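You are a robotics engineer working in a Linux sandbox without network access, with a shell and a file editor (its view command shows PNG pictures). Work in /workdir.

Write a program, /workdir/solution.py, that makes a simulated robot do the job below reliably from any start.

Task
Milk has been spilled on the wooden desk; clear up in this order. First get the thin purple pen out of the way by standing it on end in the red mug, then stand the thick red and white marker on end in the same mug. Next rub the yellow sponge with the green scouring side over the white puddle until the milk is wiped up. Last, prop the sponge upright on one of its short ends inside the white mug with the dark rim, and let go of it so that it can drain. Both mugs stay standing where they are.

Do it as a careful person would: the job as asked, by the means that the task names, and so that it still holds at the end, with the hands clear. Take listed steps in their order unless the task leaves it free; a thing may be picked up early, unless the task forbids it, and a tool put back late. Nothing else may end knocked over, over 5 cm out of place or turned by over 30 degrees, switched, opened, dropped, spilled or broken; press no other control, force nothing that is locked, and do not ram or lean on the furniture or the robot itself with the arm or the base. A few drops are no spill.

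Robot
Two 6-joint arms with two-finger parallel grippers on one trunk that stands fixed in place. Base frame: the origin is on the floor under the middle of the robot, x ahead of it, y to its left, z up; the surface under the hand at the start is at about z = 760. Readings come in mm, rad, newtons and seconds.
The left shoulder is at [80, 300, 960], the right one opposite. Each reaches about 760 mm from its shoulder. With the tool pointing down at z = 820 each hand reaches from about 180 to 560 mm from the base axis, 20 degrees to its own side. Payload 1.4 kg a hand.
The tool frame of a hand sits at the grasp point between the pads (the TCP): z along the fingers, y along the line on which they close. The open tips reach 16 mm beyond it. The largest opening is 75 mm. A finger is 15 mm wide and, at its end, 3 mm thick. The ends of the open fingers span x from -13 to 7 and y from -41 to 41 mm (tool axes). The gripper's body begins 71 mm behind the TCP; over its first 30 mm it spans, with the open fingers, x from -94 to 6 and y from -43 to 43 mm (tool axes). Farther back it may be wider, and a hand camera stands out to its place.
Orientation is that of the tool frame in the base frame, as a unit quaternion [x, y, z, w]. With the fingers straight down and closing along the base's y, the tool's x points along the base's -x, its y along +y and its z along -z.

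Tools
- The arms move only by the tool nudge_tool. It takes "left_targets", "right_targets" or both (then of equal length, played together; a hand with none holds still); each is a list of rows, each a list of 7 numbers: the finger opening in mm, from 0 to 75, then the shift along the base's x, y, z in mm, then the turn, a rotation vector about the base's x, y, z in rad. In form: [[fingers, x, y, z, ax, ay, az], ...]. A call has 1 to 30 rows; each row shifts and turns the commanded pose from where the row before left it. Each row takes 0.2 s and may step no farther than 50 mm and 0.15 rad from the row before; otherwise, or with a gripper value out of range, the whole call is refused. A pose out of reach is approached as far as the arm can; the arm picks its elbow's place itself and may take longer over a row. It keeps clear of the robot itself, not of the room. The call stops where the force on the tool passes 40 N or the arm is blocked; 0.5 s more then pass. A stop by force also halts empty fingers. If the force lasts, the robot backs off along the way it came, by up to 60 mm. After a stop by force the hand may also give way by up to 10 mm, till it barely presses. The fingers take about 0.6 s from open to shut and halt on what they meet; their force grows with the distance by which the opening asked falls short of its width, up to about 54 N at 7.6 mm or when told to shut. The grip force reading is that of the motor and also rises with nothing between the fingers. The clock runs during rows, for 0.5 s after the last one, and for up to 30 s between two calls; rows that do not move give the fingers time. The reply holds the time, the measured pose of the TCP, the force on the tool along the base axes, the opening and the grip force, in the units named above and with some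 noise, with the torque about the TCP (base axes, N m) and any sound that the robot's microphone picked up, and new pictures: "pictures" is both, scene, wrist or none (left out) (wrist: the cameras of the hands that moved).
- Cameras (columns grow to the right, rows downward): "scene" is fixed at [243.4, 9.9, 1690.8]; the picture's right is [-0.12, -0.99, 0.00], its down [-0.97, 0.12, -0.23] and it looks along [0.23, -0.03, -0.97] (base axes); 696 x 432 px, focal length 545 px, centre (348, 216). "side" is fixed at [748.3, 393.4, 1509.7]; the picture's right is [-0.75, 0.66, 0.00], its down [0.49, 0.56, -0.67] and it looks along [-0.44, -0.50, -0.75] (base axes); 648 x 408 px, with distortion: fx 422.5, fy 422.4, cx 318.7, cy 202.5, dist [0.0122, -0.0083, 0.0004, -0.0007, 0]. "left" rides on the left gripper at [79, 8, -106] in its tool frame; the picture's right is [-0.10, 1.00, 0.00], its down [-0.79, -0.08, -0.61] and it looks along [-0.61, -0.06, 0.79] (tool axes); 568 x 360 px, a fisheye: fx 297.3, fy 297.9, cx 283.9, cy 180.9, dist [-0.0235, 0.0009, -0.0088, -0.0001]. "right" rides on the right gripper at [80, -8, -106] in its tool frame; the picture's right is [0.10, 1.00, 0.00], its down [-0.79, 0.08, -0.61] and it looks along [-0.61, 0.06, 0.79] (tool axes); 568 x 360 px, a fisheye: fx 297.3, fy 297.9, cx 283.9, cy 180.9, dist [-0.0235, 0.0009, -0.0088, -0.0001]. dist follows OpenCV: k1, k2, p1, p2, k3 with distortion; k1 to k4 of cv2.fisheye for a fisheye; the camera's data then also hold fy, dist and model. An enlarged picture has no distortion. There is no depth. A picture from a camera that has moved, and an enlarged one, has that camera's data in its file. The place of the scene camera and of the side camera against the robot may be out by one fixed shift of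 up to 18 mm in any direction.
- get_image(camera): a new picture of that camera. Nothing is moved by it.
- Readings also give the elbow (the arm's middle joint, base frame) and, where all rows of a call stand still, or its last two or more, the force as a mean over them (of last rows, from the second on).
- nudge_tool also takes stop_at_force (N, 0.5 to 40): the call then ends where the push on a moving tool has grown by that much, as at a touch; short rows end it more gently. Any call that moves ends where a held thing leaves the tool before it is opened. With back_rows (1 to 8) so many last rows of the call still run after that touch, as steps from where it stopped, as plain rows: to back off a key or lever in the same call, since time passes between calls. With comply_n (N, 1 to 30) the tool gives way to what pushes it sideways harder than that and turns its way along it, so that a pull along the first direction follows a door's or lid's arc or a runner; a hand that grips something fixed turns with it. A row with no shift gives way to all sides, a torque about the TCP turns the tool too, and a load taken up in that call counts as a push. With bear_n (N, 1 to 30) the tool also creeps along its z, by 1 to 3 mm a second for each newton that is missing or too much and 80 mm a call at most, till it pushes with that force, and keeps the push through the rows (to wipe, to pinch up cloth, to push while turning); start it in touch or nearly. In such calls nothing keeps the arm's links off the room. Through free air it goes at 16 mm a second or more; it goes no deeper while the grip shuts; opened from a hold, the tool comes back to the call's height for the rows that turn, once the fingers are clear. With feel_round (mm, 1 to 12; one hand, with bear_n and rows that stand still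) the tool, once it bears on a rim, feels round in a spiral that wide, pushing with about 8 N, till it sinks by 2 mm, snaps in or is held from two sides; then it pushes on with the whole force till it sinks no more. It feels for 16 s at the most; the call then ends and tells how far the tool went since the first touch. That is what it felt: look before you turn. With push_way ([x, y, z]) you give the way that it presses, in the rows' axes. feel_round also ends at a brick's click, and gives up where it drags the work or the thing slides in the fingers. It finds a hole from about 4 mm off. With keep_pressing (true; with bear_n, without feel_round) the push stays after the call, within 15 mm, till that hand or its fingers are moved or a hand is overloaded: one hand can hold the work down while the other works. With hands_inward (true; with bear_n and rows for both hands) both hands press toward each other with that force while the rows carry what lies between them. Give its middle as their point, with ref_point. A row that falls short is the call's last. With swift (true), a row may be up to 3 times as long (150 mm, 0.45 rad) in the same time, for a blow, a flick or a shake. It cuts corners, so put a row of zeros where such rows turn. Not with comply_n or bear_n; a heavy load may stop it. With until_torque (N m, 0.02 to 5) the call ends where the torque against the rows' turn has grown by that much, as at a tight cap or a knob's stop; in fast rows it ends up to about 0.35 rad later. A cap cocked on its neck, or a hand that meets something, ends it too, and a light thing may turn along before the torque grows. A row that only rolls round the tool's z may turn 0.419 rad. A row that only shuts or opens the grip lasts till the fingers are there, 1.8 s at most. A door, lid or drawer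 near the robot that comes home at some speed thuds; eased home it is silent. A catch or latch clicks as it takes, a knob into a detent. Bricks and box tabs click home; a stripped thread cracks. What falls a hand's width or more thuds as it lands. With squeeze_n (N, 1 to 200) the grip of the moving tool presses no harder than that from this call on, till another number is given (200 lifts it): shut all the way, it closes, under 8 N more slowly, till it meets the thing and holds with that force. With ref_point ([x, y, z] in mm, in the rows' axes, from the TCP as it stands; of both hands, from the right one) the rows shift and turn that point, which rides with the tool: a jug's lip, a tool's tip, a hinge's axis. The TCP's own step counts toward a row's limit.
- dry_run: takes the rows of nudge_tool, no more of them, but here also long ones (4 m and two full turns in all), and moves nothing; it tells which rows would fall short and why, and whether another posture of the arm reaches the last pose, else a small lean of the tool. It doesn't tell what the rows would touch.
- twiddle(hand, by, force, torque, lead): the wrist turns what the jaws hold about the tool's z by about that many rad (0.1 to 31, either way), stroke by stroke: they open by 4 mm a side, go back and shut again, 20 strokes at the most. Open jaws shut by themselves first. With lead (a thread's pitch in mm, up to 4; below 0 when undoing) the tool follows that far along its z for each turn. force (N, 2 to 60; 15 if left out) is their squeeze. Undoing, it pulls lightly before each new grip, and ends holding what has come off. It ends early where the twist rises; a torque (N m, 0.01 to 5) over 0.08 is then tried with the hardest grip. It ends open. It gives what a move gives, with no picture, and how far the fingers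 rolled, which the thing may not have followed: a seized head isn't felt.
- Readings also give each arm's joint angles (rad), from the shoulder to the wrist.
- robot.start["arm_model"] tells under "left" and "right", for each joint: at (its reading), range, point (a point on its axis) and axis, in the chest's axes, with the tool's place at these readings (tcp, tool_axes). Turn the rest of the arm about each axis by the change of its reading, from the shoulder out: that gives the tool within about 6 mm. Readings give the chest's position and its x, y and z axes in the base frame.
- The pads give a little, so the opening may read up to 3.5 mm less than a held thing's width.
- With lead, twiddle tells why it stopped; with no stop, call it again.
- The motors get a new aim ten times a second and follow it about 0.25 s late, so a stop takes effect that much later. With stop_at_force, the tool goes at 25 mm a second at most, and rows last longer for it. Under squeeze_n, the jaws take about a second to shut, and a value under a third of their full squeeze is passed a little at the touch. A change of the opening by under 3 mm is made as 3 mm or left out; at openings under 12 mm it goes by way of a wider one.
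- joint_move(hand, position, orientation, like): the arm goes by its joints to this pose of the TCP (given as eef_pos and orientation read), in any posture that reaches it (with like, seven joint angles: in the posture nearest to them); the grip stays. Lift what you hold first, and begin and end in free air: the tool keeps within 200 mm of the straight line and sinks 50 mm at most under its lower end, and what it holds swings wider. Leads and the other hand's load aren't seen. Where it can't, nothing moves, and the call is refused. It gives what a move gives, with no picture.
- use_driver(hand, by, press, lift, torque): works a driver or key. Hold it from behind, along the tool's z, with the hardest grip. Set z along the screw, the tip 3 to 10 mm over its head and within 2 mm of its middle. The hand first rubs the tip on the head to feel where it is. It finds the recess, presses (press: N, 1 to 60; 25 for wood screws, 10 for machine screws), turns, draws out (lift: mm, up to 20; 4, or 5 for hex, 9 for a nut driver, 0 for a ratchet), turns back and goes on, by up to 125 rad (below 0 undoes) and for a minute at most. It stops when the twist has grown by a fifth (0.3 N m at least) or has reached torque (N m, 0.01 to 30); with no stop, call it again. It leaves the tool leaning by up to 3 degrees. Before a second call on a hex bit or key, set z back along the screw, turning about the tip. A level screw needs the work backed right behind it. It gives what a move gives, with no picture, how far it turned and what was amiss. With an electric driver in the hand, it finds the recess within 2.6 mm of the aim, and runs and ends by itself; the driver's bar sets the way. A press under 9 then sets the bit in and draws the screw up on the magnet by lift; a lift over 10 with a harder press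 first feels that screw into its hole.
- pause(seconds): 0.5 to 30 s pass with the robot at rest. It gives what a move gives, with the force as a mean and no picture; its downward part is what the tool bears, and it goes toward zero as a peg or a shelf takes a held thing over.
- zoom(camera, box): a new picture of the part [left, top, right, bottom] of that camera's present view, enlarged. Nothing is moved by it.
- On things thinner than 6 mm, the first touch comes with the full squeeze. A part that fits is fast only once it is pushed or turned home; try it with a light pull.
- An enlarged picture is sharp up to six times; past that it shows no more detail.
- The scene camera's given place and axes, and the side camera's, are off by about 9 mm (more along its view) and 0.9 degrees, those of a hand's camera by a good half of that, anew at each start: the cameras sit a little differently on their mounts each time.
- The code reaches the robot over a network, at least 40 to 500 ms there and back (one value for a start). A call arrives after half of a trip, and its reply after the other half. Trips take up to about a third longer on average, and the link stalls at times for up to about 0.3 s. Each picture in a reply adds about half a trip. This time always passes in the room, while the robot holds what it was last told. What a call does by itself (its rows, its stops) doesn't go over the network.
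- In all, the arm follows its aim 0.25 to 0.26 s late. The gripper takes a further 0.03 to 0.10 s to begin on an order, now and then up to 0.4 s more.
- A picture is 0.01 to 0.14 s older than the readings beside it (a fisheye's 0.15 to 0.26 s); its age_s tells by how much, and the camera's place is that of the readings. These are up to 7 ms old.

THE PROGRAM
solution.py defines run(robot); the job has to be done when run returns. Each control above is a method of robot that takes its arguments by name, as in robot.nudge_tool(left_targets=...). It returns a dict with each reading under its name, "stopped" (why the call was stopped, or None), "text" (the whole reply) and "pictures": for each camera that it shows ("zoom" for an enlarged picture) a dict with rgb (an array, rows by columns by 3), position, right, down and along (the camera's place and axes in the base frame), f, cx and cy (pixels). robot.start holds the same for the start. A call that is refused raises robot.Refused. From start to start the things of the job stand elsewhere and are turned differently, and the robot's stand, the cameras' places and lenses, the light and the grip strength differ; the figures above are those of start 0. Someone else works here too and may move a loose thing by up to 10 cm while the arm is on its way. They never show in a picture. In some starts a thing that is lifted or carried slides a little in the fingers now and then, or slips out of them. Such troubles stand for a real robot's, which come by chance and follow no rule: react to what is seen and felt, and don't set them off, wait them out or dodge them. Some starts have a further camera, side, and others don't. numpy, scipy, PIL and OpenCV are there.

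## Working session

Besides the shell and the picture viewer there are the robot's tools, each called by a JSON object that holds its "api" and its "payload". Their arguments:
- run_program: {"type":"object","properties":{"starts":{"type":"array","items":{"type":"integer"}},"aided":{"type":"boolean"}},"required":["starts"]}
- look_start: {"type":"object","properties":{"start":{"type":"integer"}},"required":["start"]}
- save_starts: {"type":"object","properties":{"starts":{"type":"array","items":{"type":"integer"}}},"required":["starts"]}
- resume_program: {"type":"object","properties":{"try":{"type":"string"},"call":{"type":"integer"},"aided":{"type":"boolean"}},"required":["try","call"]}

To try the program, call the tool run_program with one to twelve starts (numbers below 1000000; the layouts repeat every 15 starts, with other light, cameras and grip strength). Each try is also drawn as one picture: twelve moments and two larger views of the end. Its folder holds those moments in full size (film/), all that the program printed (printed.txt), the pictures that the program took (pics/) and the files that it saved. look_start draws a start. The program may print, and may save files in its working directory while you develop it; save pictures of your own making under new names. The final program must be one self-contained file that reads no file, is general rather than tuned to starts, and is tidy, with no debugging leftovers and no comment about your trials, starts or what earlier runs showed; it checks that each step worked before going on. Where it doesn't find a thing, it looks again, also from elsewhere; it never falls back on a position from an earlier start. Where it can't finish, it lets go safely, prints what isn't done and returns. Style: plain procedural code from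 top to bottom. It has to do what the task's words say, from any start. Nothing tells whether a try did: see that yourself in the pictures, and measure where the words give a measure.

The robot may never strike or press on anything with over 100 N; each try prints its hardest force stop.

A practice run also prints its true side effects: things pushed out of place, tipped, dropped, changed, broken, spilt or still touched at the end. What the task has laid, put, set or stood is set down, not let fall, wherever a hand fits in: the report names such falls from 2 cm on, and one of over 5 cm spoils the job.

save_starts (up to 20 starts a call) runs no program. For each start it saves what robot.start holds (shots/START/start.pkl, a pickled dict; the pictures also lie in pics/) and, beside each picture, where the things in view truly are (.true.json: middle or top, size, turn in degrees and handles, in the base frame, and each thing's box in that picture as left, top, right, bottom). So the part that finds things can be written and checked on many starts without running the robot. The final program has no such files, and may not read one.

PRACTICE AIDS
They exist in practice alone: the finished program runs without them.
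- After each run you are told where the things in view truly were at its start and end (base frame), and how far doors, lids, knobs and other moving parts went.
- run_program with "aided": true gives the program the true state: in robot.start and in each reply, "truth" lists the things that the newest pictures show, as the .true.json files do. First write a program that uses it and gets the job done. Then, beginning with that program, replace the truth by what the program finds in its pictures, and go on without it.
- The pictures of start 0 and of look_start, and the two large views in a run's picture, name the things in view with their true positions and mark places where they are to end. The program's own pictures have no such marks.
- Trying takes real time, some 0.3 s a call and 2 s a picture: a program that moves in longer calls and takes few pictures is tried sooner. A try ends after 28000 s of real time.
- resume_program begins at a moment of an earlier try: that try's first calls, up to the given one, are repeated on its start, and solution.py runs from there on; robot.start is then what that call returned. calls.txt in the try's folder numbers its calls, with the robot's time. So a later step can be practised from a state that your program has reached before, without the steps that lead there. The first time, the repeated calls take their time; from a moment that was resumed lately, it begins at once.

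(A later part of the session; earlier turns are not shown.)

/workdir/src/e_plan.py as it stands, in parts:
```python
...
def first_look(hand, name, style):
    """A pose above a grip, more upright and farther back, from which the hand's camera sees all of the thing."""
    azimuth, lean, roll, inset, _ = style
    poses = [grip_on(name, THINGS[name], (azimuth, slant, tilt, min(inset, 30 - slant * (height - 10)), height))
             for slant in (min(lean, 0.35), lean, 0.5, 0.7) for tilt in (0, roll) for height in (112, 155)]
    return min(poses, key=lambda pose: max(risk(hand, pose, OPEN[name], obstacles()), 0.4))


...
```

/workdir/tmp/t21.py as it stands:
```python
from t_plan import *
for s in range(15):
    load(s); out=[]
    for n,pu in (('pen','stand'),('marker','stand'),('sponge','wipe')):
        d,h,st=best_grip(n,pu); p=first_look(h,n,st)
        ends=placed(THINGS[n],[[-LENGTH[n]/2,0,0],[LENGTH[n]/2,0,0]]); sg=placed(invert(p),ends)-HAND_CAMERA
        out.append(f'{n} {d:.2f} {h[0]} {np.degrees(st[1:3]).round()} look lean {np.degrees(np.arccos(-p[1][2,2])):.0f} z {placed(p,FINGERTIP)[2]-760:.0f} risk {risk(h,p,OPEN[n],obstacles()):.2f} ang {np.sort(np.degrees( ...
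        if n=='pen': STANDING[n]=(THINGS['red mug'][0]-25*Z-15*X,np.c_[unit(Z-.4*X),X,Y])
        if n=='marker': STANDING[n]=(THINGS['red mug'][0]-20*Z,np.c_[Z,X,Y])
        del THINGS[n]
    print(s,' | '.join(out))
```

```bash
cd /workdir; python - <<'E'
p='src/e_plan.py'; s=open(p).read()
s=s.replace("for slant in (min(lean, 0.35), lean, 0.5, 0.7) for tilt in (0, roll) for height in (112, 155)]","for slant in (min(lean, 0.35), lean, 0.7) for tilt in (0, roll, 1.6 * roll) for height in (112, 155)]")
open(p,'w').write(s)
E
bash tmp/build.sh; cd tmp; time python t21.py | sed 's/.*| sponge/sponge/'; grep -c force ../solution.py; cat z_force.py | head -5
```

```text
1586 solution.py
sponge 0.19 r [40.  0.] look lean 40 z 112 risk 0.00 ang [11. 22.]
sponge 0.21 r [ 14. -17.] look lean 22 z 112 risk 0.01 ang [13. 31.]
sponge 0.29 r [ 14. -11.] look lean 14 z 112 risk 0.20 ang [12. 30.]
sponge 0.04 r [29.  0.] look lean 20 z 112 risk 0.05 ang [12. 29.]
sponge 0.06 r [29.  0.] look lean 20 z 112 risk 0.06 ang [12. 29.]
sponge 0.03 r [29.  0.] look lean 20 z 112 risk 0.04 ang [12. 29.]
sponge 0.05 r [29.  0.] look lean 20 z 112 risk 0.02 ang [12. 29.]
sponge 0.02 r [29.  0.] look lean 20 z 112 risk 0.02 ang [12. 29.]
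sponge 0.15 r [ 14. -11.] look lean 23 z 112 risk 0.12 ang [13. 31.]
sponge 0.18 r [40.  0.] look lean 20 z 112 risk 0.05 ang [12. 29.]
sponge 0.27 r [14. -6.] look lean 15 z 112 risk 0.12 ang [12. 30.]
sponge 0.07 r [29.  0.] look lean 20 z 112 risk 0.04 ang [12. 29.]
sponge 0.06 r [29.  0.] look lean 20 z 112 risk 0.05 ang [12. 29.]
sponge 0.08 r [40.  0.] look lean 40 z 112 risk 0.00 ang [11. 22.]
sponge 0.32 r [14. -6.] look lean 17 z 112 risk 0.23 ang [12. 30.]
2
_options, _bg = grip_options, best_grip
def grip_options(name, pose, purpose):
    for style, cost in _options(name, pose, purpose):
        if abs(style[2]) > .25 and (purpose != 'shift' or style[3] > 66 and style[3] == LENGTH[name] - 24 or style[3] == 12 and name == 'sponge'): yield style, cost
def best_grip(name, purpose):
real	0m37.741s
user	0m37.852s
sys	0m0.096s
```

{"api": "run_program", "payload": {"starts": [40,41,42,43,44,45,47,48,49,53,59,61], "aided": true}}

```text
start 40: the program ran to its end; ended at 234 s after 191 calls; force stops 0; side effects: none; picture: runs/019_start40/film.png
truly, at the start (base frame, mm): pen middle [487.0, 11.0, 765.0], turned 175.0 degrees; mug middle [555.0, 108.0, 807.0], turned 102.0 degrees; marker pen middle [395.0, 197.0, 769.0], turned -93.0 degrees; sponge middle [528.0, -65.0, 776.0]; enamel mug middle [457.0, -203.0, 800.0], turned 54.0 degrees; dust cloth middle [487.0, -396.0, 761.0], its own corners [[383.0, -496.0, 761.0], [581.0, -500.0, 762.0], [585.0, -302.0, 762.0], [391.0, -297.0, 762.0]], 100% lying open; step six button middle [563.0, 316.0, 800.0], slid to -0.0 (shut 0.0, open 3.0); step seven button middle [563.0, 280.0, 800.0], slid to -0.0 (shut 0.0, open 3.0); step five button middle [563.0, 352.0, 800.0], slid to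 -0.0 (shut 0.0, open 3.0); step eight button middle [563.0, 244.0, 800.0], slid to -0.0 (shut 0.0, open 3.0); step four button middle [563.0, 388.0, 800.0], slid to -0.0 (shut 0.0, open 3.0); step three button middle [563.0, 424.0, 800.0], slid to -0.0 (shut 0.0, open 3.0); step two button middle [563.0, 460.0, 800.0], slid to -0.0 (shut 0.0, open 3.0); tap tempo button middle [619.0, 370.0, 808.0], slid to -0.0 (shut 0.0, open 3.0); pattern clear button middle [619.0, 420.0, 808.0], slid to -0.0 (shut 0.0, open 3.0); step one button middle [563.0, 496.0, 800.0], slid to -0.0 (shut 0.0, open 3.0)
truly, at the end (base frame, mm): pen middle [537.0, 85.0, 830.0], turned -174.0 degrees; mug middle [555.0, 108.0, 807.0], turned 102.0 degrees; marker pen middle [562.0, 110.0, 832.0], turned -49.0 degrees; sponge middle [447.0, -217.0, 811.0]; enamel mug middle [457.0, -203.0, 800.0], turned 54.0 degrees; dust cloth middle [487.0, -396.0, 761.0], its own corners [[383.0, -496.0, 761.0], [581.0, -500.0, 762.0], [585.0, -302.0, 762.0], [391.0, -297.0, 762.0]], 100% lying open; step five button middle [563.0, 352.0, 800.0], slid to -0.0 (shut 0.0, open 3.0); step six button middle [563.0, 316.0, 800.0], slid to -0.0 (shut 0.0, open 3.0); step four button middle [563.0, 388.0, 800.0], slid to -0.0 (shut 0.0, open 3.0); step seven button middle [563.0, 280.0, 800.0], slid to -0.0 (shut 0.0, open 3.0); step three button middle [563.0, 424.0, 800.0], slid to -0.0 (shut 0.0, open 3.0); step eight button middle [563.0, 244.0, 800.0], slid to -0.0 (shut 0.0, open 3.0); step two button middle [563.0, 460.0, 800.0], slid to -0.0 (shut 0.0, open 3.0); step one button middle [563.0, 496.0, 800.0], slid to -0.0 (shut 0.0, open 3.0); tap tempo button middle [619.0, 370.0, 808.0], slid to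 -0.0 (shut 0.0, open 3.0); pattern clear button middle [619.0, 420.0, 808.0], slid to -0.0 (shut 0.0, open 3.0)
truly, parts that move: step six button slides from 0 (shut) to 3 (open) mm: -0 at the start, -0 to -0 on the way, -0 at the end; step seven button slides from 0 (shut) to 3 (open) mm: -0 at the start, -0 to -0 on the way, -0 at the end; step five button slides from 0 (shut) to 3 (open) mm: -0 at the start, -0 to -0 on the way, -0 at the end; step eight button slides from 0 (shut) to 3 (open) mm: -0 at the start, -0 to -0 on the way, -0 at the end; step four button slides from 0 (shut) to 3 (open) mm: -0 at the start, -0 to -0 on the way, -0 at the end; step three button slides from 0 (shut) to 3 (open) mm: -0 at the start, -0 to -0 on the way, -0 at the end; step two button slides from 0 (shut) to 3 (open) mm: -0 at the start, -0 to -0 on the way, -0 at the end; tap tempo button slides from 0 (shut) to 3 (open) mm: -0 at the start, -0 to -0 on the way, -0 at the end
231.4 END

start 41: the program ran to its end; ended at 396 s after 264 calls; force stops 0; side effects: mug was pushed out of place; picture: runs/019_start41/film.png
truly, at the start (base frame, mm): pen middle [485.0, -25.0, 765.0], turned 12.0 degrees; mug middle [515.0, 73.0, 807.0], turned -98.0 degrees; marker pen middle [416.0, 103.0, 769.0], turned 95.0 degrees; sponge middle [556.0, -102.0, 776.0]; enamel mug middle [532.0, -271.0, 800.0], turned 160.0 degrees; step five button middle [563.0, 302.0, 800.0], slid to -0.0 (shut 0.0, open 3.0); step four button middle [563.0, 338.0, 800.0], slid to -0.0 (shut 0.0, open 3.0); step six button middle [563.0, 266.0, 800.0], slid to -0.0 (shut 0.0, open 3.0); step three button middle [563.0, 374.0, 800.0], slid to -0.0 (shut 0.0, open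 3.0); step seven button middle [563.0, 230.0, 800.0], slid to -0.0 (shut 0.0, open 3.0); dust cloth middle [487.0, -446.0, 761.0], its own corners [[383.0, -546.0, 761.0], [581.0, -550.0, 762.0], [585.0, -352.0, 762.0], [391.0, -347.0, 762.0]], 100% lying open; step eight button middle [563.0, 194.0, 800.0], slid to -0.0 (shut 0.0, open 3.0); step one button middle [563.0, 446.0, 800.0], slid to -0.0 (shut 0.0, open 3.0); tap tempo button middle [619.0, 320.0, 808.0], slid to -0.0 (shut 0.0, open 3.0); pattern clear button middle [619.0, 370.0, 808.0], slid to -0.0 (shut 0.0, open 3.0); drum machine middle [625.0, 320.0, 790.0], turned -90.0 degrees
truly, at the end (base frame, mm): pen middle [469.0, 29.0, 829.0], turned 5.0 degrees; mug middle [480.0, 19.0, 807.0], turned -118.0 degrees; marker pen middle [487.0, 52.0, 834.0], turned -91.0 degrees; sponge middle [542.0, -276.0, 811.0]; enamel mug middle [530.0, -270.0, 800.0], turned 154.0 degrees; dust cloth middle [487.0, -446.0, 761.0], its own corners [[383.0, -546.0, 761.0], [581.0, -550.0, 762.0], [585.0, -352.0, 762.0], [391.0, -347.0, 762.0]], 100% lying open; step four button middle [563.0, 338.0, 800.0], slid to -0.0 (shut 0.0, open 3.0); step three button middle [563.0, 374.0, 800.0], slid to -0.0 (shut 0.0, open 3.0); step five button middle [563.0, 302.0, 800.0], slid to -0.0 (shut 0.0, open 3.0); step two button middle [563.0, 410.0, 800.0], slid to -0.0 (shut 0.0, open 3.0); step six button middle [563.0, 266.0, 800.0], slid to -0.0 (shut 0.0, open 3.0); step one button middle [563.0, 446.0, 800.0], slid to -0.0 (shut 0.0, open 3.0); step seven button middle [563.0, 230.0, 800.0], slid to -0.0 (shut 0.0, open 3.0); step eight button middle [563.0, 194.0, 800.0], slid to -0.0 (shut 0.0, open 3.0); pattern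 clear button middle [619.0, 370.0, 808.0], slid to -0.0 (shut 0.0, open 3.0); tap tempo button middle [619.0, 320.0, 808.0], slid to -0.0 (shut 0.0, open 3.0)
truly, parts that move: step five button slides from 0 (shut) to 3 (open) mm: -0 at the start, -0 to -0 on the way, -0 at the end; step four button slides from 0 (shut) to 3 (open) mm: -0 at the start, -0 to -0 on the way, -0 at the end; step six button slides from 0 (shut) to 3 (open) mm: -0 at the start, -0 to -0 on the way, -0 at the end; step three button slides from 0 (shut) to 3 (open) mm: -0 at the start, -0 to -0 on the way, -0 at the end; step seven button slides from 0 (shut) to 3 (open) mm: -0 at the start, -0 to -0 on the way, -0 at the end; step eight button slides from 0 (shut) to 3 (open) mm: -0 at the start, -0 to -0 on the way, -0 at the end; step one button slides from 0 (shut) to 3 (open) mm: -0 at the start, -0 to -0 on the way, -0 at the end; tap tempo button slides from 0 (shut) to 3 (open) mm: -0 at the start, -0 to -0 on the way, -0 at the end
12.0 MOVED red mug [-21.1 -62.    0. ]
12.0 Setback: there is no room for the hand at the pen
391.9 END

start 42: the program ran to its end; ended at 307 s after 254 calls; force stops 2, the hardest at 40 N; side effects: none; picture: runs/019_start42/film.png
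truly, at the start (base frame, mm): pen middle [472.0, 20.0, 765.0], turned 12.0 degrees; mug middle [548.0, 120.0, 807.0], turned 0.0 degrees; marker pen middle [419.0, 285.0, 769.0], turned 148.0 degrees; sponge middle [552.0, -85.0, 776.0]; enamel mug middle [469.0, -220.0, 800.0], turned -28.0 degrees; dust cloth middle [487.0, -396.0, 761.0], its own corners [[383.0, -496.0, 761.0], [581.0, -500.0, 762.0], [585.0, -302.0, 762.0], [391.0, -297.0, 762.0]], 100% lying open; step six button middle [563.0, 316.0, 800.0], slid to -0.0 (shut 0.0, open 3.0); step seven button middle [563.0, 280.0, 800.0], slid to -0.0 (shut 0.0, open 3.0); step five button middle [563.0, 352.0, 800.0], slid to -0.0 (shut 0.0, open 3.0); step eight button middle [563.0, 244.0, 800.0], slid to -0.0 (shut 0.0, open 3.0); step four button middle [563.0, 388.0, 800.0], slid to -0.0 (shut 0.0, open 3.0); step three button middle [563.0, 424.0, 800.0], slid to -0.0 (shut 0.0, open 3.0); step two button middle [563.0, 460.0, 800.0], slid to -0.0 (shut 0.0, open 3.0); tap tempo button middle [619.0, 370.0, 808.0], slid to -0.0 (shut 0.0, open 3.0); pattern clear button middle [619.0, 420.0, 808.0], slid to -0.0 (shut 0.0, open 3.0); drum machine middle [625.0, 370.0, 790.0], turned -90.0 degrees
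truly, at the end (base frame, mm): pen middle [519.0, 123.0, 824.0], turned 21.0 degrees; mug middle [548.0, 119.0, 807.0], turned 0.0 degrees; marker pen middle [537.0, 124.0, 828.0], turned 66.0 degrees; sponge middle [455.0, -215.0, 811.0]; enamel mug middle [469.0, -220.0, 800.0], turned -28.0 degrees; dust cloth middle [487.0, -396.0, 761.0], its own corners [[383.0, -496.0, 761.0], [581.0, -500.0, 762.0], [585.0, -302.0, 762.0], [391.0, -297.0, 762.0]], 100% lying open; step five button middle [563.0, 352.0, 800.0], slid to -0.0 (shut 0.0, open 3.0); step six button middle [563.0, 316.0, 800.0], slid to -0.0 (shut 0.0, open 3.0); step four button middle [563.0, 388.0, 800.0], slid to -0.0 (shut 0.0, open 3.0); step seven button middle [563.0, 280.0, 800.0], slid to -0.0 (shut 0.0, open 3.0); step three button middle [563.0, 424.0, 800.0], slid to -0.0 (shut 0.0, open 3.0); step eight button middle [563.0, 244.0, 800.0], slid to -0.0 (shut 0.0, open 3.0); step two button middle [563.0, 460.0, 800.0], slid to -0.0 (shut 0.0, open 3.0); step one button middle [563.0, 496.0, 800.0], slid to -0.0 (shut 0.0, open 3.0); tap tempo button middle [619.0, 370.0, 808.0], slid to -0.0 (shut 0.0, open 3.0); pattern clear button middle [619.0, 420.0, 808.0], slid to -0.0 (shut 0.0, open 3.0)
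truly, parts that move: step six button slides from 0 (shut) to 3 (open) mm: -0 at the start, -0 to -0 on the way, -0 at the end; step seven button slides from 0 (shut) to 3 (open) mm: -0 at the start, -0 to -0 on the way, -0 at the end; step five button slides from 0 (shut) to 3 (open) mm: -0 at the start, -0 to -0 on the way, -0 at the end; step eight button slides from 0 (shut) to 3 (open) mm: -0 at the start, -0 to -0 on the way, -0 at the end; step four button slides from 0 (shut) to 3 (open) mm: -0 at the start, -0 to -0 on the way, -0 at the end; step three button slides from 0 (shut) to 3 (open) mm: -0 at the start, -0 to -0 on the way, -0 at the end; step two button slides from 0 (shut) to 3 (open) mm: -0 at the start, -0 to -0 on the way, -0 at the end; tap tempo button slides from 0 (shut) to 3 (open) mm: -0 at the start, -0 to -0 on the way, -0 at the end
66.7 Setback: the left hand was stopped: stopped in row 2 (left hand): the force on the tool passed its limit at 40 N (the r
85.8 Setback: the left hand was stopped: stopped in row 2 (left hand): the force on the tool passed its limit at 40 N (the r
111.7 Setback: the left hand was stopped: stopped in row 4 (left hand): the held thing left the tool; the commanded pose is n
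127.5 Setback: the marker is unseen
304.5 END

start 43: the program ran to its end; ended at 269 s after 190 calls; force stops 0; side effects: none; picture: runs/019_start43/film.png
truly, at the start (base frame, mm): pen middle [540.0, -2.0, 765.0], turned -2.0 degrees; mug middle [561.0, 81.0, 807.0], turned 157.0 degrees; marker pen middle [489.0, 246.0, 769.0], turned 92.0 degrees; sponge middle [590.0, -60.0, 776.0]; enamel mug middle [567.0, -226.0, 800.0], turned -155.0 degrees; dust cloth middle [537.0, -396.0, 761.0], its own corners [[433.0, -496.0, 761.0], [631.0, -500.0, 762.0], [635.0, -302.0, 762.0], [441.0, -297.0, 762.0]], 100% lying open; step six button middle [613.0, 316.0, 800.0], slid to -0.0 (shut 0.0, open 3.0); step seven button middle [613.0, 280.0, 800.0], slid to -0.0 (shut 0.0, open 3.0); step five button middle [613.0, 352.0, 800.0], slid to -0.0 (shut 0.0, open 3.0); step eight button middle [613.0, 244.0, 800.0], slid to -0.0 (shut 0.0, open 3.0); step four button middle [613.0, 388.0, 800.0], slid to -0.0 (shut 0.0, open 3.0); step three button middle [613.0, 424.0, 800.0], slid to -0.0 (shut 0.0, open 3.0); step two button middle [613.0, 460.0, 800.0], slid to -0.0 (shut 0.0, open 3.0); tap tempo button middle [669.0, 370.0, 808.0], slid to -0.0 (shut 0.0, open 3.0); step one button middle [613.0, 496.0, 800.0], slid to -0.0 (shut 0.0, open 3.0); pattern clear button middle [669.0, 420.0, 808.0], slid to -0.0 (shut 0.0, open 3.0)
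truly, at the end (base frame, mm): pen middle [558.0, 72.0, 829.0], turned 3.0 degrees; mug middle [561.0, 81.0, 807.0], turned 157.0 degrees; marker pen middle [578.0, 90.0, 831.0], turned 132.0 degrees; sponge middle [580.0, -220.0, 811.0]; enamel mug middle [564.0, -226.0, 800.0], turned -151.0 degrees; dust cloth middle [537.0, -396.0, 761.0], its own corners [[433.0, -496.0, 761.0], [631.0, -500.0, 762.0], [635.0, -302.0, 762.0], [441.0, -297.0, 762.0]], 100% lying open; step five button middle [613.0, 352.0, 800.0], slid to -0.0 (shut 0.0, open 3.0); step six button middle [613.0, 316.0, 800.0], slid to -0.0 (shut 0.0, open 3.0); step four button middle [613.0, 388.0, 800.0], slid to -0.0 (shut 0.0, open 3.0); step seven button middle [613.0, 280.0, 800.0], slid to -0.0 (shut 0.0, open 3.0); step three button middle [613.0, 424.0, 800.0], slid to -0.0 (shut 0.0, open 3.0); step eight button middle [613.0, 244.0, 800.0], slid to -0.0 (shut 0.0, open 3.0); step two button middle [613.0, 460.0, 800.0], slid to -0.0 (shut 0.0, open 3.0); step one button middle [613.0, 496.0, 800.0], slid to -0.0 (shut 0.0, open 3.0); tap tempo button middle [669.0, 370.0, 808.0], slid to -0.0 (shut 0.0, open 3.0); pattern clear button middle [669.0, 420.0, 808.0], slid to -0.0 (shut 0.0, open 3.0)
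truly, parts that move: step six button slides from 0 (shut) to 3 (open) mm: -0 at the start, -0 to -0 on the way, -0 at the end; step seven button slides from 0 (shut) to 3 (open) mm: -0 at the start, -0 to -0 on the way, -0 at the end; step five button slides from 0 (shut) to 3 (open) mm: -0 at the start, -0 to -0 on the way, -0 at the end; step eight button slides from 0 (shut) to 3 (open) mm: -0 at the start, -0 to -0 on the way, -0 at the end; step four button slides from 0 (shut) to 3 (open) mm: -0 at the start, -0 to -0 on the way, -0 at the end; step three button slides from 0 (shut) to 3 (open) mm: -0 at the start, -0 to -0 on the way, -0 at the end; step two button slides from 0 (shut) to 3 (open) mm: -0 at the start, -0 to -0 on the way, -0 at the end; tap tempo button slides from 0 (shut) to 3 (open) mm: -0 at the start, -0 to -0 on the way, -0 at the end
265.3 END

start 44: the program ran to its end; ended at 264 s after 230 calls; force stops 0; side effects: none; picture: runs/019_start44/film.png
truly, at the start (base frame, mm): pen middle [479.0, 7.0, 765.0], turned -6.0 degrees; mug middle [548.0, 70.0, 807.0], turned 0.0 degrees; marker pen middle [395.0, 136.0, 769.0], turned 153.0 degrees; sponge middle [540.0, -76.0, 776.0]; enamel mug middle [526.0, -262.0, 800.0], turned -15.0 degrees; step five button middle [563.0, 302.0, 800.0], slid to -0.0 (shut 0.0, open 3.0); step six button middle [563.0, 266.0, 800.0], slid to -0.0 (shut 0.0, open 3.0); step four button middle [563.0, 338.0, 800.0], slid to -0.0 (shut 0.0, open 3.0); step seven button middle [563.0, 230.0, 800.0], slid to -0.0 (shut 0.0, open 3.0); step three button middle [563.0, 374.0, 800.0], slid to -0.0 (shut 0.0, open 3.0); dust cloth middle [487.0, -446.0, 761.0], its own corners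 [[383.0, -546.0, 761.0], [581.0, -550.0, 762.0], [585.0, -352.0, 762.0], [391.0, -347.0, 762.0]], 100% lying open; step eight button middle [563.0, 194.0, 800.0], slid to -0.0 (shut 0.0, open 3.0); step two button middle [563.0, 410.0, 800.0], slid to -0.0 (shut 0.0, open 3.0); tap tempo button middle [619.0, 320.0, 808.0], slid to -0.0 (shut 0.0, open 3.0); step one button middle [563.0, 446.0, 800.0], slid to -0.0 (shut 0.0, open 3.0); pattern clear button middle [619.0, 370.0, 808.0], slid to -0.0 (shut 0.0, open 3.0)
truly, at the end (base frame, mm): pen middle [510.0, 73.0, 829.0], turned -11.0 degrees; mug middle [548.0, 70.0, 807.0], turned 0.0 degrees; marker pen middle [529.0, 52.0, 834.0], turned -151.0 degrees; sponge middle [511.0, -256.0, 811.0]; enamel mug middle [526.0, -262.0, 800.0], turned -16.0 degrees; dust cloth middle [487.0, -446.0, 761.0], its own corners [[383.0, -546.0, 761.0], [581.0, -550.0, 762.0], [585.0, -352.0, 762.0], [391.0, -347.0, 762.0]], 100% lying open; step four button middle [563.0, 338.0, 800.0], slid to -0.0 (shut 0.0, open 3.0); step three button middle [563.0, 374.0, 800.0], slid to -0.0 (shut 0.0, open 3.0); step five button middle [563.0, 302.0, 800.0], slid to -0.0 (shut 0.0, open 3.0); step two button middle [563.0, 410.0, 800.0], slid to -0.0 (shut 0.0, open 3.0); step six button middle [563.0, 266.0, 800.0], slid to -0.0 (shut 0.0, open 3.0); step one button middle [563.0, 446.0, 800.0], slid to -0.0 (shut 0.0, open 3.0); step seven button middle [563.0, 230.0, 800.0], slid to -0.0 (shut 0.0, open 3.0); step eight button middle [563.0, 194.0, 800.0], slid to -0.0 (shut 0.0, open 3.0); pattern clear button middle [619.0, 370.0, 808.0], slid to -0.0 (shut 0.0, open 3.0); tap tempo button middle [619.0, 320.0, 808.0], slid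 to -0.0 (shut 0.0, open 3.0)
truly, parts that move: step five button slides from 0 (shut) to 3 (open) mm: -0 at the start, -0 to -0 on the way, -0 at the end; step six button slides from 0 (shut) to 3 (open) mm: -0 at the start, -0 to -0 on the way, -0 at the end; step four button slides from 0 (shut) to 3 (open) mm: -0 at the start, -0 to -0 on the way, -0 at the end; step seven button slides from 0 (shut) to 3 (open) mm: -0 at the start, -0 to -0 on the way, -0 at the end; step three button slides from 0 (shut) to 3 (open) mm: -0 at the start, -0 to -0 on the way, -0 at the end; step eight button slides from 0 (shut) to 3 (open) mm: -0 at the start, -0 to -0 on the way, -0 at the end; step two button slides from 0 (shut) to 3 (open) mm: -0 at the start, -0 to -0 on the way, -0 at the end; tap tempo button slides from 0 (shut) to 3 (open) mm: -0 at the start, -0 to -0 on the way, -0 at the end
65.2 Setback: the marker is moved
261.7 END

start 45: the program ran to its end; ended at 307 s after 239 calls; force stops 1, the hardest at 40 N; side effects: none; picture: runs/019_start45/film.png
truly, at the start (base frame, mm): pen middle [545.0, 30.0, 765.0], turned 0.0 degrees; mug middle [579.0, 118.0, 807.0], turned 12.0 degrees; marker pen middle [448.0, 143.0, 769.0], turned -116.0 degrees; sponge middle [603.0, -89.0, 776.0]; enamel mug middle [529.0, -210.0, 800.0], turned 41.0 degrees; dust cloth middle [537.0, -396.0, 761.0], its own corners [[433.0, -496.0, 761.0], [631.0, -500.0, 762.0], [635.0, -302.0, 762.0], [441.0, -297.0, 762.0]], 100% lying open; step six button middle [613.0, 316.0, 800.0], slid to -0.0 (shut 0.0, open 3.0); step seven button middle [613.0, 280.0, 800.0], slid to -0.0 (shut 0.0, open 3.0); step five button middle [613.0, 352.0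, 800.0], slid to -0.0 (shut 0.0, open 3.0); step eight button middle [613.0, 244.0, 800.0], slid to -0.0 (shut 0.0, open 3.0); step four button middle [613.0, 388.0, 800.0], slid to -0.0 (shut 0.0, open 3.0); step three button middle [613.0, 424.0, 800.0], slid to -0.0 (shut 0.0, open 3.0); step two button middle [613.0, 460.0, 800.0], slid to -0.0 (shut 0.0, open 3.0); tap tempo button middle [669.0, 370.0, 808.0], slid to -0.0 (shut 0.0, open 3.0); step one button middle [613.0, 496.0, 800.0], slid to -0.0 (shut 0.0, open 3.0); pattern clear button middle [669.0, 420.0, 808.0], slid to -0.0 (shut 0.0, open 3.0)
truly, at the end (base frame, mm): pen middle [541.0, 134.0, 829.0], turned 13.0 degrees; mug middle [576.0, 148.0, 807.0], turned 14.0 degrees; marker pen middle [552.0, 152.0, 828.0], turned 146.0 degrees; sponge middle [517.0, -222.0, 811.0]; enamel mug middle [529.0, -210.0, 800.0], turned 41.0 degrees; dust cloth middle [537.0, -396.0, 761.0], its own corners [[433.0, -496.0, 761.0], [631.0, -500.0, 762.0], [635.0, -302.0, 762.0], [441.0, -297.0, 762.0]], 100% lying open; step five button middle [613.0, 352.0, 800.0], slid to -0.0 (shut 0.0, open 3.0); step six button middle [613.0, 316.0, 800.0], slid to -0.0 (shut 0.0, open 3.0); step four button middle [613.0, 388.0, 800.0], slid to -0.0 (shut 0.0, open 3.0); step seven button middle [613.0, 280.0, 800.0], slid to -0.0 (shut 0.0, open 3.0); step three button middle [613.0, 424.0, 800.0], slid to -0.0 (shut 0.0, open 3.0); step eight button middle [613.0, 244.0, 800.0], slid to -0.0 (shut 0.0, open 3.0); step two button middle [613.0, 460.0, 800.0], slid to -0.0 (shut 0.0, open 3.0); step one button middle [613.0, 496.0, 800.0], slid to -0.0 (shut 0.0, open 3.0); tap tempo button middle [669.0, 370.0, 808.0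], slid to -0.0 (shut 0.0, open 3.0); pattern clear button middle [669.0, 420.0, 808.0], slid to -0.0 (shut 0.0, open 3.0)
truly, parts that move: step six button slides from 0 (shut) to 3 (open) mm: -0 at the start, -0 to -0 on the way, -0 at the end; step seven button slides from 0 (shut) to 3 (open) mm: -0 at the start, -0 to -0 on the way, -0 at the end; step five button slides from 0 (shut) to 3 (open) mm: -0 at the start, -0 to -0 on the way, -0 at the end; step eight button slides from 0 (shut) to 3 (open) mm: -0 at the start, -0 to -0 on the way, -0 at the end; step four button slides from 0 (shut) to 3 (open) mm: -0 at the start, -0 to -0 on the way, -0 at the end; step three button slides from 0 (shut) to 3 (open) mm: -0 at the start, -0 to -0 on the way, -0 at the end; step two button slides from 0 (shut) to 3 (open) mm: -0 at the start, -0 to -0 on the way, -0 at the end; tap tempo button slides from 0 (shut) to 3 (open) mm: -0 at the start, -0 to -0 on the way, -0 at the end
10.0 MOVED red mug [-14.6  40.4   0. ]
153.8 Setback: the right hand was stopped: stopped in row 9 (right hand): the force on the tool passed its limit at 40 N (the
303.8 END

start 47: the program ran to its end; ended at 270 s after 193 calls; force stops 0; side effects: none; picture: runs/019_start47/film.png
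truly, at the start (base frame, mm): pen middle [514.0, -83.0, 765.0], turned -170.0 degrees; mug middle [542.0, -1.0, 807.0], turned 172.0 degrees; marker pen middle [442.0, 145.0, 769.0], turned 4.0 degrees; sponge middle [554.0, -196.0, 776.0]; enamel mug middle [528.0, -323.0, 800.0], turned 14.0 degrees; step four button middle [563.0, 288.0, 800.0], slid to -0.0 (shut 0.0, open 3.0); step three button middle [563.0, 324.0, 800.0], slid to -0.0 (shut 0.0, open 3.0); step five button middle [563.0, 252.0, 800.0], slid to -0.0 (shut 0.0, open 3.0); step two button middle [563.0, 360.0, 800.0], slid to -0.0 (shut 0.0, open 3.0); step six button middle [563.0, 216.0, 800.0], slid to -0.0 (shut 0.0, open 3.0); step one button middle [563.0, 396.0, 800.0], slid to -0.0 (shut 0.0, open 3.0); step seven button middle [563.0, 180.0, 800.0], slid to -0.0 (shut 0.0, open 3.0); pattern clear button middle [619.0, 320.0, 808.0], slid to -0.0 (shut 0.0, open 3.0); tap tempo button middle [619.0, 270.0, 808.0], slid to -0.0 (shut 0.0, open 3.0); step eight button middle [563.0, 144.0, 800.0], slid to -0.0 (shut 0.0, open 3.0); drum machine start button middle [619.0, 385.0, 808.0], slid to -0.0 (shut 0.0, open 3.0)
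truly, at the end (base frame, mm): pen middle [548.0, -24.0, 830.0], turned -126.0 degrees; mug middle [542.0, -1.0, 807.0], turned 172.0 degrees; marker pen middle [563.0, 16.0, 832.0], turned -51.0 degrees; sponge middle [512.0, -328.0, 811.0]; enamel mug middle [526.0, -324.0, 800.0], turned 12.0 degrees; step two button middle [563.0, 360.0, 800.0], slid to -0.0 (shut 0.0, open 3.0); step three button middle [563.0, 324.0, 800.0], slid to -0.0 (shut 0.0, open 3.0); dust cloth middle [487.0, -496.0, 761.0], its own corners [[383.0, -596.0, 761.0], [581.0, -600.0, 762.0], [585.0, -402.0, 762.0], [391.0, -397.0, 762.0]], 100% lying open; step one button middle [563.0, 396.0, 800.0], slid to -0.0 (shut 0.0, open 3.0); step four button middle [563.0, 288.0, 800.0], slid to -0.0 (shut 0.0, open 3.0); step five button middle [563.0, 252.0, 800.0], slid to -0.0 (shut 0.0, open 3.0); step six button middle [563.0, 216.0, 800.0], slid to -0.0 (shut 0.0, open 3.0); step seven button middle [563.0, 180.0, 800.0], slid to -0.0 (shut 0.0, open 3.0); master fader middle [526.0, 580.0, 817.0], slid to -0.0 (shut 0.0, open 110.0); pattern clear button middle [619.0, 320.0, 808.0], slid to -0.0 (shut 0.0, open 3.0); drum machine start button middle [619.0, 385.0, 808.0], slid to -0.0 (shut 0.0, open 3.0)
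truly, parts that move: step four button slides from 0 (shut) to 3 (open) mm: -0 at the start, -0 to -0 on the way, -0 at the end; step three button slides from 0 (shut) to 3 (open) mm: -0 at the start, -0 to -0 on the way, -0 at the end; step five button slides from 0 (shut) to 3 (open) mm: -0 at the start, -0 to -0 on the way, -0 at the end; step two button slides from 0 (shut) to 3 (open) mm: -0 at the start, -0 to -0 on the way, -0 at the end; step six button slides from 0 (shut) to 3 (open) mm: -0 at the start, -0 to -0 on the way, -0 at the end; step one button slides from 0 (shut) to 3 (open) mm: -0 at the start, -0 to -0 on the way, -0 at the end; step seven button slides from 0 (shut) to 3 (open) mm: -0 at the start, -0 to -0 on the way, -0 at the end; pattern clear button slides from 0 (shut) to 3 (open) mm: -0 at the start, -0 to -0 on the way, -0 at the end
266.3 END

start 48: the program ran to its end; ended at 288 s after 197 calls; force stops 0; side effects: none; picture: runs/019_start48/film.png
truly, at the start (base frame, mm): pen middle [476.0, 31.0, 765.0], turned 16.0 degrees; mug middle [548.0, 120.0, 807.0], turned 0.0 degrees; marker pen middle [408.0, 232.0, 769.0], turned 35.0 degrees; sponge middle [540.0, -60.0, 776.0]; enamel mug middle [498.0, -202.0, 800.0], turned 120.0 degrees; dust cloth middle [487.0, -396.0, 761.0], its own corners [[383.0, -496.0, 761.0], [581.0, -500.0, 762.0], [585.0, -302.0, 762.0], [391.0, -297.0, 762.0]], 100% lying open; step six button middle [563.0, 316.0, 800.0], slid to -0.0 (shut 0.0, open 3.0); step seven button middle [563.0, 280.0, 800.0], slid to -0.0 (shut 0.0, open 3.0); step five button middle [563.0, 352.0, 800.0], slid to -0.0 (shut 0.0, open 3.0); step eight button middle [563.0, 244.0,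 800.0], slid to -0.0 (shut 0.0, open 3.0); step four button middle [563.0, 388.0, 800.0], slid to -0.0 (shut 0.0, open 3.0); step three button middle [563.0, 424.0, 800.0], slid to -0.0 (shut 0.0, open 3.0); tap tempo button middle [619.0, 370.0, 808.0], slid to -0.0 (shut 0.0, open 3.0); step two button middle [563.0, 460.0, 800.0], slid to -0.0 (shut 0.0, open 3.0); pattern clear button middle [619.0, 420.0, 808.0], slid to -0.0 (shut 0.0, open 3.0); drum machine middle [625.0, 370.0, 790.0], turned -90.0 degrees
truly, at the end (base frame, mm): pen middle [511.0, 112.0, 829.0], turned 11.0 degrees; mug middle [548.0, 120.0, 807.0], turned 0.0 degrees; marker pen middle [532.0, 131.0, 830.0], turned -67.0 degrees; sponge middle [503.0, -213.0, 811.0]; enamel mug middle [498.0, -202.0, 800.0], turned 120.0 degrees; dust cloth middle [487.0, -396.0, 761.0], its own corners [[383.0, -496.0, 761.0], [581.0, -500.0, 762.0], [585.0, -302.0, 762.0], [391.0, -297.0, 762.0]], 100% lying open; step five button middle [563.0, 352.0, 800.0], slid to -0.0 (shut 0.0, open 3.0); step six button middle [563.0, 316.0, 800.0], slid to -0.0 (shut 0.0, open 3.0); step four button middle [563.0, 388.0, 800.0], slid to -0.0 (shut 0.0, open 3.0); step seven button middle [563.0, 280.0, 800.0], slid to -0.0 (shut 0.0, open 3.0); step three button middle [563.0, 424.0, 800.0], slid to -0.0 (shut 0.0, open 3.0); step eight button middle [563.0, 244.0, 800.0], slid to -0.0 (shut 0.0, open 3.0); step two button middle [563.0, 460.0, 800.0], slid to -0.0 (shut 0.0, open 3.0); step one button middle [563.0, 496.0, 800.0], slid to -0.0 (shut 0.0, open 3.0); tap tempo button middle [619.0, 370.0, 808.0], slid to -0.0 (shut 0.0, open 3.0); pattern clear button middle [619.0, 420.0, 808.0], slid to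 -0.0 (shut 0.0, open 3.0)
truly, parts that move: step six button slides from 0 (shut) to 3 (open) mm: -0 at the start, -0 to -0 on the way, -0 at the end; step seven button slides from 0 (shut) to 3 (open) mm: -0 at the start, -0 to -0 on the way, -0 at the end; step five button slides from 0 (shut) to 3 (open) mm: -0 at the start, -0 to -0 on the way, -0 at the end; step eight button slides from 0 (shut) to 3 (open) mm: -0 at the start, -0 to -0 on the way, -0 at the end; step four button slides from 0 (shut) to 3 (open) mm: -0 at the start, -0 to -0 on the way, -0 at the end; step three button slides from 0 (shut) to 3 (open) mm: -0 at the start, -0 to -0 on the way, -0 at the end; tap tempo button slides from 0 (shut) to 3 (open) mm: -0 at the start, -0 to -0 on the way, -0 at the end; step two button slides from 0 (shut) to 3 (open) mm: -0 at the start, -0 to -0 on the way, -0 at the end
77.8 Setback: the marker is moved
284.5 END

start 49: the program ran to its end; ended at 266 s after 207 calls; force stops 0; side effects: none; picture: runs/019_start49/film.png
truly, at the start (base frame, mm): pen middle [487.0, -46.0, 765.0], turned 122.0 degrees; mug middle [598.0, 20.0, 807.0], turned 0.0 degrees; marker pen middle [460.0, 179.0, 769.0], turned -29.0 degrees; sponge middle [595.0, -174.0, 776.0]; enamel mug middle [530.0, -301.0, 800.0], turned 27.0 degrees; step four button middle [613.0, 288.0, 800.0], slid to -0.0 (shut 0.0, open 3.0); step three button middle [613.0, 324.0, 800.0], slid to -0.0 (shut 0.0, open 3.0); step five button middle [613.0, 252.0, 800.0], slid to -0.0 (shut 0.0, open 3.0); step two button middle [613.0, 360.0, 800.0], slid to -0.0 (shut 0.0, open 3.0); step six button middle [613.0, 216.0, 800.0], slid to -0.0 (shut 0.0,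 open 3.0); step one button middle [613.0, 396.0, 800.0], slid to -0.0 (shut 0.0, open 3.0); step seven button middle [613.0, 180.0, 800.0], slid to -0.0 (shut 0.0, open 3.0); dust cloth middle [537.0, -496.0, 761.0], its own corners [[433.0, -596.0, 761.0], [631.0, -600.0, 762.0], [635.0, -402.0, 762.0], [441.0, -397.0, 762.0]], 100% lying open; step eight button middle [613.0, 144.0, 800.0], slid to -0.0 (shut 0.0, open 3.0); pattern clear button middle [669.0, 320.0, 808.0], slid to -0.0 (shut 0.0, open 3.0); tap tempo button middle [669.0, 270.0, 808.0], slid to -0.0 (shut 0.0, open 3.0)
truly, at the end (base frame, mm): pen middle [559.0, 19.0, 828.0], turned 176.0 degrees; mug middle [598.0, 20.0, 807.0], turned 0.0 degrees; marker pen middle [569.0, 38.0, 834.0], turned -27.0 degrees; sponge middle [515.0, -309.0, 811.0]; enamel mug middle [530.0, -301.0, 800.0], turned 27.0 degrees; dust cloth middle [537.0, -496.0, 761.0], its own corners [[433.0, -596.0, 761.0], [631.0, -600.0, 762.0], [635.0, -402.0, 762.0], [441.0, -397.0, 762.0]], 100% lying open; step two button middle [613.0, 360.0, 800.0], slid to -0.0 (shut 0.0, open 3.0); step three button middle [613.0, 324.0, 800.0], slid to -0.0 (shut 0.0, open 3.0); step one button middle [613.0, 396.0, 800.0], slid to -0.0 (shut 0.0, open 3.0); step four button middle [613.0, 288.0, 800.0], slid to -0.0 (shut 0.0, open 3.0); step five button middle [613.0, 252.0, 800.0], slid to -0.0 (shut 0.0, open 3.0); step six button middle [613.0, 216.0, 800.0], slid to -0.0 (shut 0.0, open 3.0); master fader middle [576.0, 580.0, 817.0], slid to -0.0 (shut 0.0, open 110.0); step seven button middle [613.0, 180.0, 800.0], slid to -0.0 (shut 0.0, open 3.0); pattern clear button middle [669.0, 320.0, 808.0], slid to -0.0 (shut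 0.0, open 3.0); drum machine start button middle [669.0, 385.0, 808.0], slid to -0.0 (shut 0.0, open 3.0)
truly, parts that move: step four button slides from 0 (shut) to 3 (open) mm: -0 at the start, -0 to -0 on the way, -0 at the end; step three button slides from 0 (shut) to 3 (open) mm: -0 at the start, -0 to -0 on the way, -0 at the end; step five button slides from 0 (shut) to 3 (open) mm: -0 at the start, -0 to -0 on the way, -0 at the end; step two button slides from 0 (shut) to 3 (open) mm: -0 at the start, -0 to -0 on the way, -0 at the end; step six button slides from 0 (shut) to 3 (open) mm: -0 at the start, -0 to -0 on the way, -0 at the end; step one button slides from 0 (shut) to 3 (open) mm: -0 at the start, -0 to -0 on the way, -0 at the end; step seven button slides from 0 (shut) to 3 (open) mm: -0 at the start, -0 to -0 on the way, -0 at the end; step eight button slides from 0 (shut) to 3 (open) mm: -0 at the start, -0 to -0 on the way, -0 at the end
66.7 Setback: the marker is moved
262.5 END

start 53: the program ran to its end; ended at 263 s after 191 calls; force stops 0; side effects: none; picture: runs/019_start53/film.png
truly, at the start (base frame, mm): pen middle [525.0, -49.0, 765.0], turned 5.0 degrees; mug middle [598.0, 20.0, 807.0], turned 0.0 degrees; marker pen middle [440.0, 179.0, 769.0], turned -56.0 degrees; sponge middle [581.0, -144.0, 776.0]; enamel mug middle [515.0, -312.0, 800.0], turned 17.0 degrees; step four button middle [613.0, 288.0, 800.0], slid to -0.0 (shut 0.0, open 3.0); step three button middle [613.0, 324.0, 800.0], slid to -0.0 (shut 0.0, open 3.0); step five button middle [613.0, 252.0, 800.0], slid to -0.0 (shut 0.0, open 3.0); step two button middle [613.0, 360.0, 800.0], slid to -0.0 (shut 0.0, open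 3.0); step six button middle [613.0, 216.0, 800.0], slid to -0.0 (shut 0.0, open 3.0); step one button middle [613.0, 396.0, 800.0], slid to -0.0 (shut 0.0, open 3.0); step seven button middle [613.0, 180.0, 800.0], slid to -0.0 (shut 0.0, open 3.0); dust cloth middle [537.0, -496.0, 761.0], its own corners [[433.0, -596.0, 761.0], [631.0, -600.0, 762.0], [635.0, -402.0, 762.0], [441.0, -397.0, 762.0]], 100% lying open; step eight button middle [613.0, 144.0, 800.0], slid to -0.0 (shut 0.0, open 3.0); pattern clear button middle [669.0, 320.0, 808.0], slid to -0.0 (shut 0.0, open 3.0); tap tempo button middle [669.0, 270.0, 808.0], slid to -0.0 (shut 0.0, open 3.0)
truly, at the end (base frame, mm): pen middle [574.0, 26.0, 823.0], turned -22.0 degrees; mug middle [598.0, 20.0, 807.0], turned 0.0 degrees; marker pen middle [563.0, 16.0, 831.0], turned -29.0 degrees; sponge middle [500.0, -318.0, 811.0]; enamel mug middle [515.0, -312.0, 800.0], turned 16.0 degrees; dust cloth middle [537.0, -496.0, 761.0], its own corners [[433.0, -596.0, 761.0], [631.0, -600.0, 762.0], [635.0, -402.0, 762.0], [441.0, -397.0, 762.0]], 100% lying open; step two button middle [613.0, 360.0, 800.0], slid to -0.0 (shut 0.0, open 3.0); step three button middle [613.0, 324.0, 800.0], slid to -0.0 (shut 0.0, open 3.0); step one button middle [613.0, 396.0, 800.0], slid to -0.0 (shut 0.0, open 3.0); step four button middle [613.0, 288.0, 800.0], slid to -0.0 (shut 0.0, open 3.0); step five button middle [613.0, 252.0, 800.0], slid to -0.0 (shut 0.0, open 3.0); step six button middle [613.0, 216.0, 800.0], slid to -0.0 (shut 0.0, open 3.0); master fader middle [576.0, 580.0, 817.0], slid to -0.0 (shut 0.0, open 110.0); step seven button middle [613.0, 180.0, 800.0], slid to -0.0 (shut 0.0, open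 3.0); pattern clear button middle [669.0, 320.0, 808.0], slid to -0.0 (shut 0.0, open 3.0); drum machine start button middle [669.0, 385.0, 808.0], slid to -0.0 (shut 0.0, open 3.0)
truly, parts that move: step four button slides from 0 (shut) to 3 (open) mm: -0 at the start, -0 to -0 on the way, -0 at the end; step three button slides from 0 (shut) to 3 (open) mm: -0 at the start, -0 to -0 on the way, -0 at the end; step five button slides from 0 (shut) to 3 (open) mm: -0 at the start, -0 to -0 on the way, -0 at the end; step two button slides from 0 (shut) to 3 (open) mm: -0 at the start, -0 to -0 on the way, -0 at the end; step six button slides from 0 (shut) to 3 (open) mm: -0 at the start, -0 to -0 on the way, -0 at the end; step one button slides from 0 (shut) to 3 (open) mm: -0 at the start, -0 to -0 on the way, -0 at the end; step seven button slides from 0 (shut) to 3 (open) mm: -0 at the start, -0 to -0 on the way, -0 at the end; step eight button slides from 0 (shut) to 3 (open) mm: -0 at the start, -0 to -0 on the way, -0 at the end
259.5 END

start 59: the program ran to its end; ended at 288 s after 190 calls; force stops 0; side effects: none; picture: runs/019_start59/film.png
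truly, at the start (base frame, mm): pen middle [479.0, 7.0, 765.0], turned -6.0 degrees; mug middle [548.0, 70.0, 807.0], turned 0.0 degrees; marker pen middle [395.0, 136.0, 769.0], turned 153.0 degrees; sponge middle [540.0, -76.0, 776.0]; enamel mug middle [526.0, -262.0, 800.0], turned -15.0 degrees; step five button middle [563.0, 302.0, 800.0], slid to -0.0 (shut 0.0, open 3.0); step six button middle [563.0, 266.0, 800.0], slid to -0.0 (shut 0.0, open 3.0); step four button middle [563.0, 338.0, 800.0], slid to -0.0 (shut 0.0, open 3.0); step seven button middle [563.0, 230.0, 800.0], slid to -0.0 (shut 0.0, open 3.0); step three button middle [563.0, 374.0, 800.0], slid to -0.0 (shut 0.0, open 3.0); dust cloth middle [487.0, -446.0, 761.0], its own corners [[383.0, -546.0, 761.0], [581.0, -550.0, 762.0], [585.0, -352.0, 762.0], [391.0, -347.0, 762.0]], 100% lying open; step eight button middle [563.0, 194.0, 800.0], slid to -0.0 (shut 0.0, open 3.0); step two button middle [563.0, 410.0, 800.0], slid to -0.0 (shut 0.0, open 3.0); tap tempo button middle [619.0, 320.0, 808.0], slid to -0.0 (shut 0.0, open 3.0); step one button middle [563.0, 446.0, 800.0], slid to -0.0 (shut 0.0, open 3.0); pattern clear button middle [619.0, 370.0, 808.0], slid to -0.0 (shut 0.0, open 3.0)
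truly, at the end (base frame, mm): pen middle [525.0, 61.0, 823.0], turned 15.0 degrees; mug middle [548.0, 70.0, 807.0], turned 0.0 degrees; marker pen middle [515.0, 74.0, 831.0], turned -158.0 degrees; sponge middle [510.0, -256.0, 811.0]; enamel mug middle [524.0, -261.0, 800.0], turned -13.0 degrees; dust cloth middle [487.0, -446.0, 761.0], its own corners [[383.0, -546.0, 761.0], [581.0, -550.0, 762.0], [585.0, -352.0, 762.0], [391.0, -347.0, 762.0]], 100% lying open; step four button middle [563.0, 338.0, 800.0], slid to -0.0 (shut 0.0, open 3.0); step three button middle [563.0, 374.0, 800.0], slid to -0.0 (shut 0.0, open 3.0); step five button middle [563.0, 302.0, 800.0], slid to -0.0 (shut 0.0, open 3.0); step two button middle [563.0, 410.0, 800.0], slid to -0.0 (shut 0.0, open 3.0); step six button middle [563.0, 266.0, 800.0], slid to -0.0 (shut 0.0, open 3.0); step one button middle [563.0, 446.0, 800.0], slid to -0.0 (shut 0.0, open 3.0); step seven button middle [563.0, 230.0, 800.0], slid to -0.0 (shut 0.0, open 3.0); step eight button middle [563.0, 194.0, 800.0], slid to -0.0 (shut 0.0, open 3.0); tap tempo button middle [619.0, 320.0, 808.0], slid to -0.0 (shut 0.0, open 3.0); pattern clear button middle [619.0, 370.0, 808.0], slid to -0.0 (shut 0.0, open 3.0)
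truly, parts that move: step five button slides from 0 (shut) to 3 (open) mm: -0 at the start, -0 to -0 on the way, -0 at the end; step six button slides from 0 (shut) to 3 (open) mm: -0 at the start, -0 to -0 on the way, -0 at the end; step four button slides from 0 (shut) to 3 (open) mm: -0 at the start, -0 to -0 on the way, -0 at the end; step seven button slides from 0 (shut) to 3 (open) mm: -0 at the start, -0 to -0 on the way, -0 at the end; step three button slides from 0 (shut) to 3 (open) mm: -0 at the start, -0 to -0 on the way, -0 at the end; step eight button slides from 0 (shut) to 3 (open) mm: -0 at the start, -0 to -0 on the way, -0 at the end; step two button slides from 0 (shut) to 3 (open) mm: -0 at the start, -0 to -0 on the way, -0 at the end; tap tempo button slides from 0 (shut) to 3 (open) mm: -0 at the start, -0 to -0 on the way, -0 at the end
284.0 END

start 61: the program ran to its end; ended at 229 s after 196 calls; force stops 0; side effects: none; picture: runs/019_start61/film.png
truly, at the start (base frame, mm): pen middle [508.0, -63.0, 765.0], turned 1.0 degrees; mug middle [548.0, 20.0, 807.0], turned 0.0 degrees; marker pen middle [421.0, 157.0, 769.0], turned -86.0 degrees; sponge middle [556.0, -150.0, 776.0]; enamel mug middle [525.0, -308.0, 800.0], turned 70.0 degrees; step four button middle [563.0, 288.0, 800.0], slid to -0.0 (shut 0.0, open 3.0); step three button middle [563.0, 324.0, 800.0], slid to -0.0 (shut 0.0, open 3.0); step five button middle [563.0, 252.0, 800.0], slid to -0.0 (shut 0.0, open 3.0); step two button middle [563.0, 360.0, 800.0], slid to -0.0 (shut 0.0, open 3.0); step six button middle [563.0, 216.0, 800.0], slid to -0.0 (shut 0.0, open 3.0); step one button middle [563.0, 396.0, 800.0], slid to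 -0.0 (shut 0.0, open 3.0); step seven button middle [563.0, 180.0, 800.0], slid to -0.0 (shut 0.0, open 3.0); pattern clear button middle [619.0, 320.0, 808.0], slid to -0.0 (shut 0.0, open 3.0); tap tempo button middle [619.0, 270.0, 808.0], slid to -0.0 (shut 0.0, open 3.0); step eight button middle [563.0, 144.0, 800.0], slid to -0.0 (shut 0.0, open 3.0); dust cloth middle [487.0, -496.0, 761.0], its own corners [[383.0, -596.0, 761.0], [581.0, -600.0, 762.0], [585.0, -402.0, 762.0], [391.0, -397.0, 762.0]], 100% lying open
truly, at the end (base frame, mm): pen middle [422.0, 33.0, 830.0], turned -5.0 degrees; mug middle [463.0, 31.0, 807.0], turned -3.0 degrees; marker pen middle [456.0, 29.0, 834.0], turned -110.0 degrees; sponge middle [517.0, -326.0, 811.0]; enamel mug middle [524.0, -309.0, 800.0], turned 68.0 degrees; step two button middle [563.0, 360.0, 800.0], slid to -0.0 (shut 0.0, open 3.0); step three button middle [563.0, 324.0, 800.0], slid to -0.0 (shut 0.0, open 3.0); dust cloth middle [487.0, -496.0, 761.0], its own corners [[383.0, -596.0, 761.0], [581.0, -600.0, 762.0], [585.0, -402.0, 762.0], [391.0, -397.0, 762.0]], 100% lying open; step one button middle [563.0, 396.0, 800.0], slid to -0.0 (shut 0.0, open 3.0); step four button middle [563.0, 288.0, 800.0], slid to -0.0 (shut 0.0, open 3.0); step five button middle [563.0, 252.0, 800.0], slid to -0.0 (shut 0.0, open 3.0); step six button middle [563.0, 216.0, 800.0], slid to -0.0 (shut 0.0, open 3.0); step seven button middle [563.0, 180.0, 800.0], slid to -0.0 (shut 0.0, open 3.0); master fader middle [526.0, 580.0, 817.0], slid to -0.0 (shut 0.0, open 110.0); pattern clear button middle [619.0, 320.0, 808.0], slid to -0.0 (shut 0.0, open 3.0); drum machine start button middle [619.0, 385.0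, 808.0], slid to -0.0 (shut 0.0, open 3.0)
truly, parts that move: step four button slides from 0 (shut) to 3 (open) mm: -0 at the start, -0 to -0 on the way, -0 at the end; step three button slides from 0 (shut) to 3 (open) mm: -0 at the start, -0 to -0 on the way, -0 at the end; step five button slides from 0 (shut) to 3 (open) mm: -0 at the start, -0 to -0 on the way, -0 at the end; step two button slides from 0 (shut) to 3 (open) mm: -0 at the start, -0 to -0 on the way, -0 at the end; step six button slides from 0 (shut) to 3 (open) mm: -0 at the start, -0 to -0 on the way, -0 at the end; step one button slides from 0 (shut) to 3 (open) mm: -0 at the start, -0 to -0 on the way, -0 at the end; step seven button slides from 0 (shut) to 3 (open) mm: -0 at the start, -0 to -0 on the way, -0 at the end; pattern clear button slides from 0 (shut) to 3 (open) mm: -0 at the start, -0 to -0 on the way, -0 at the end
226.3 END
```

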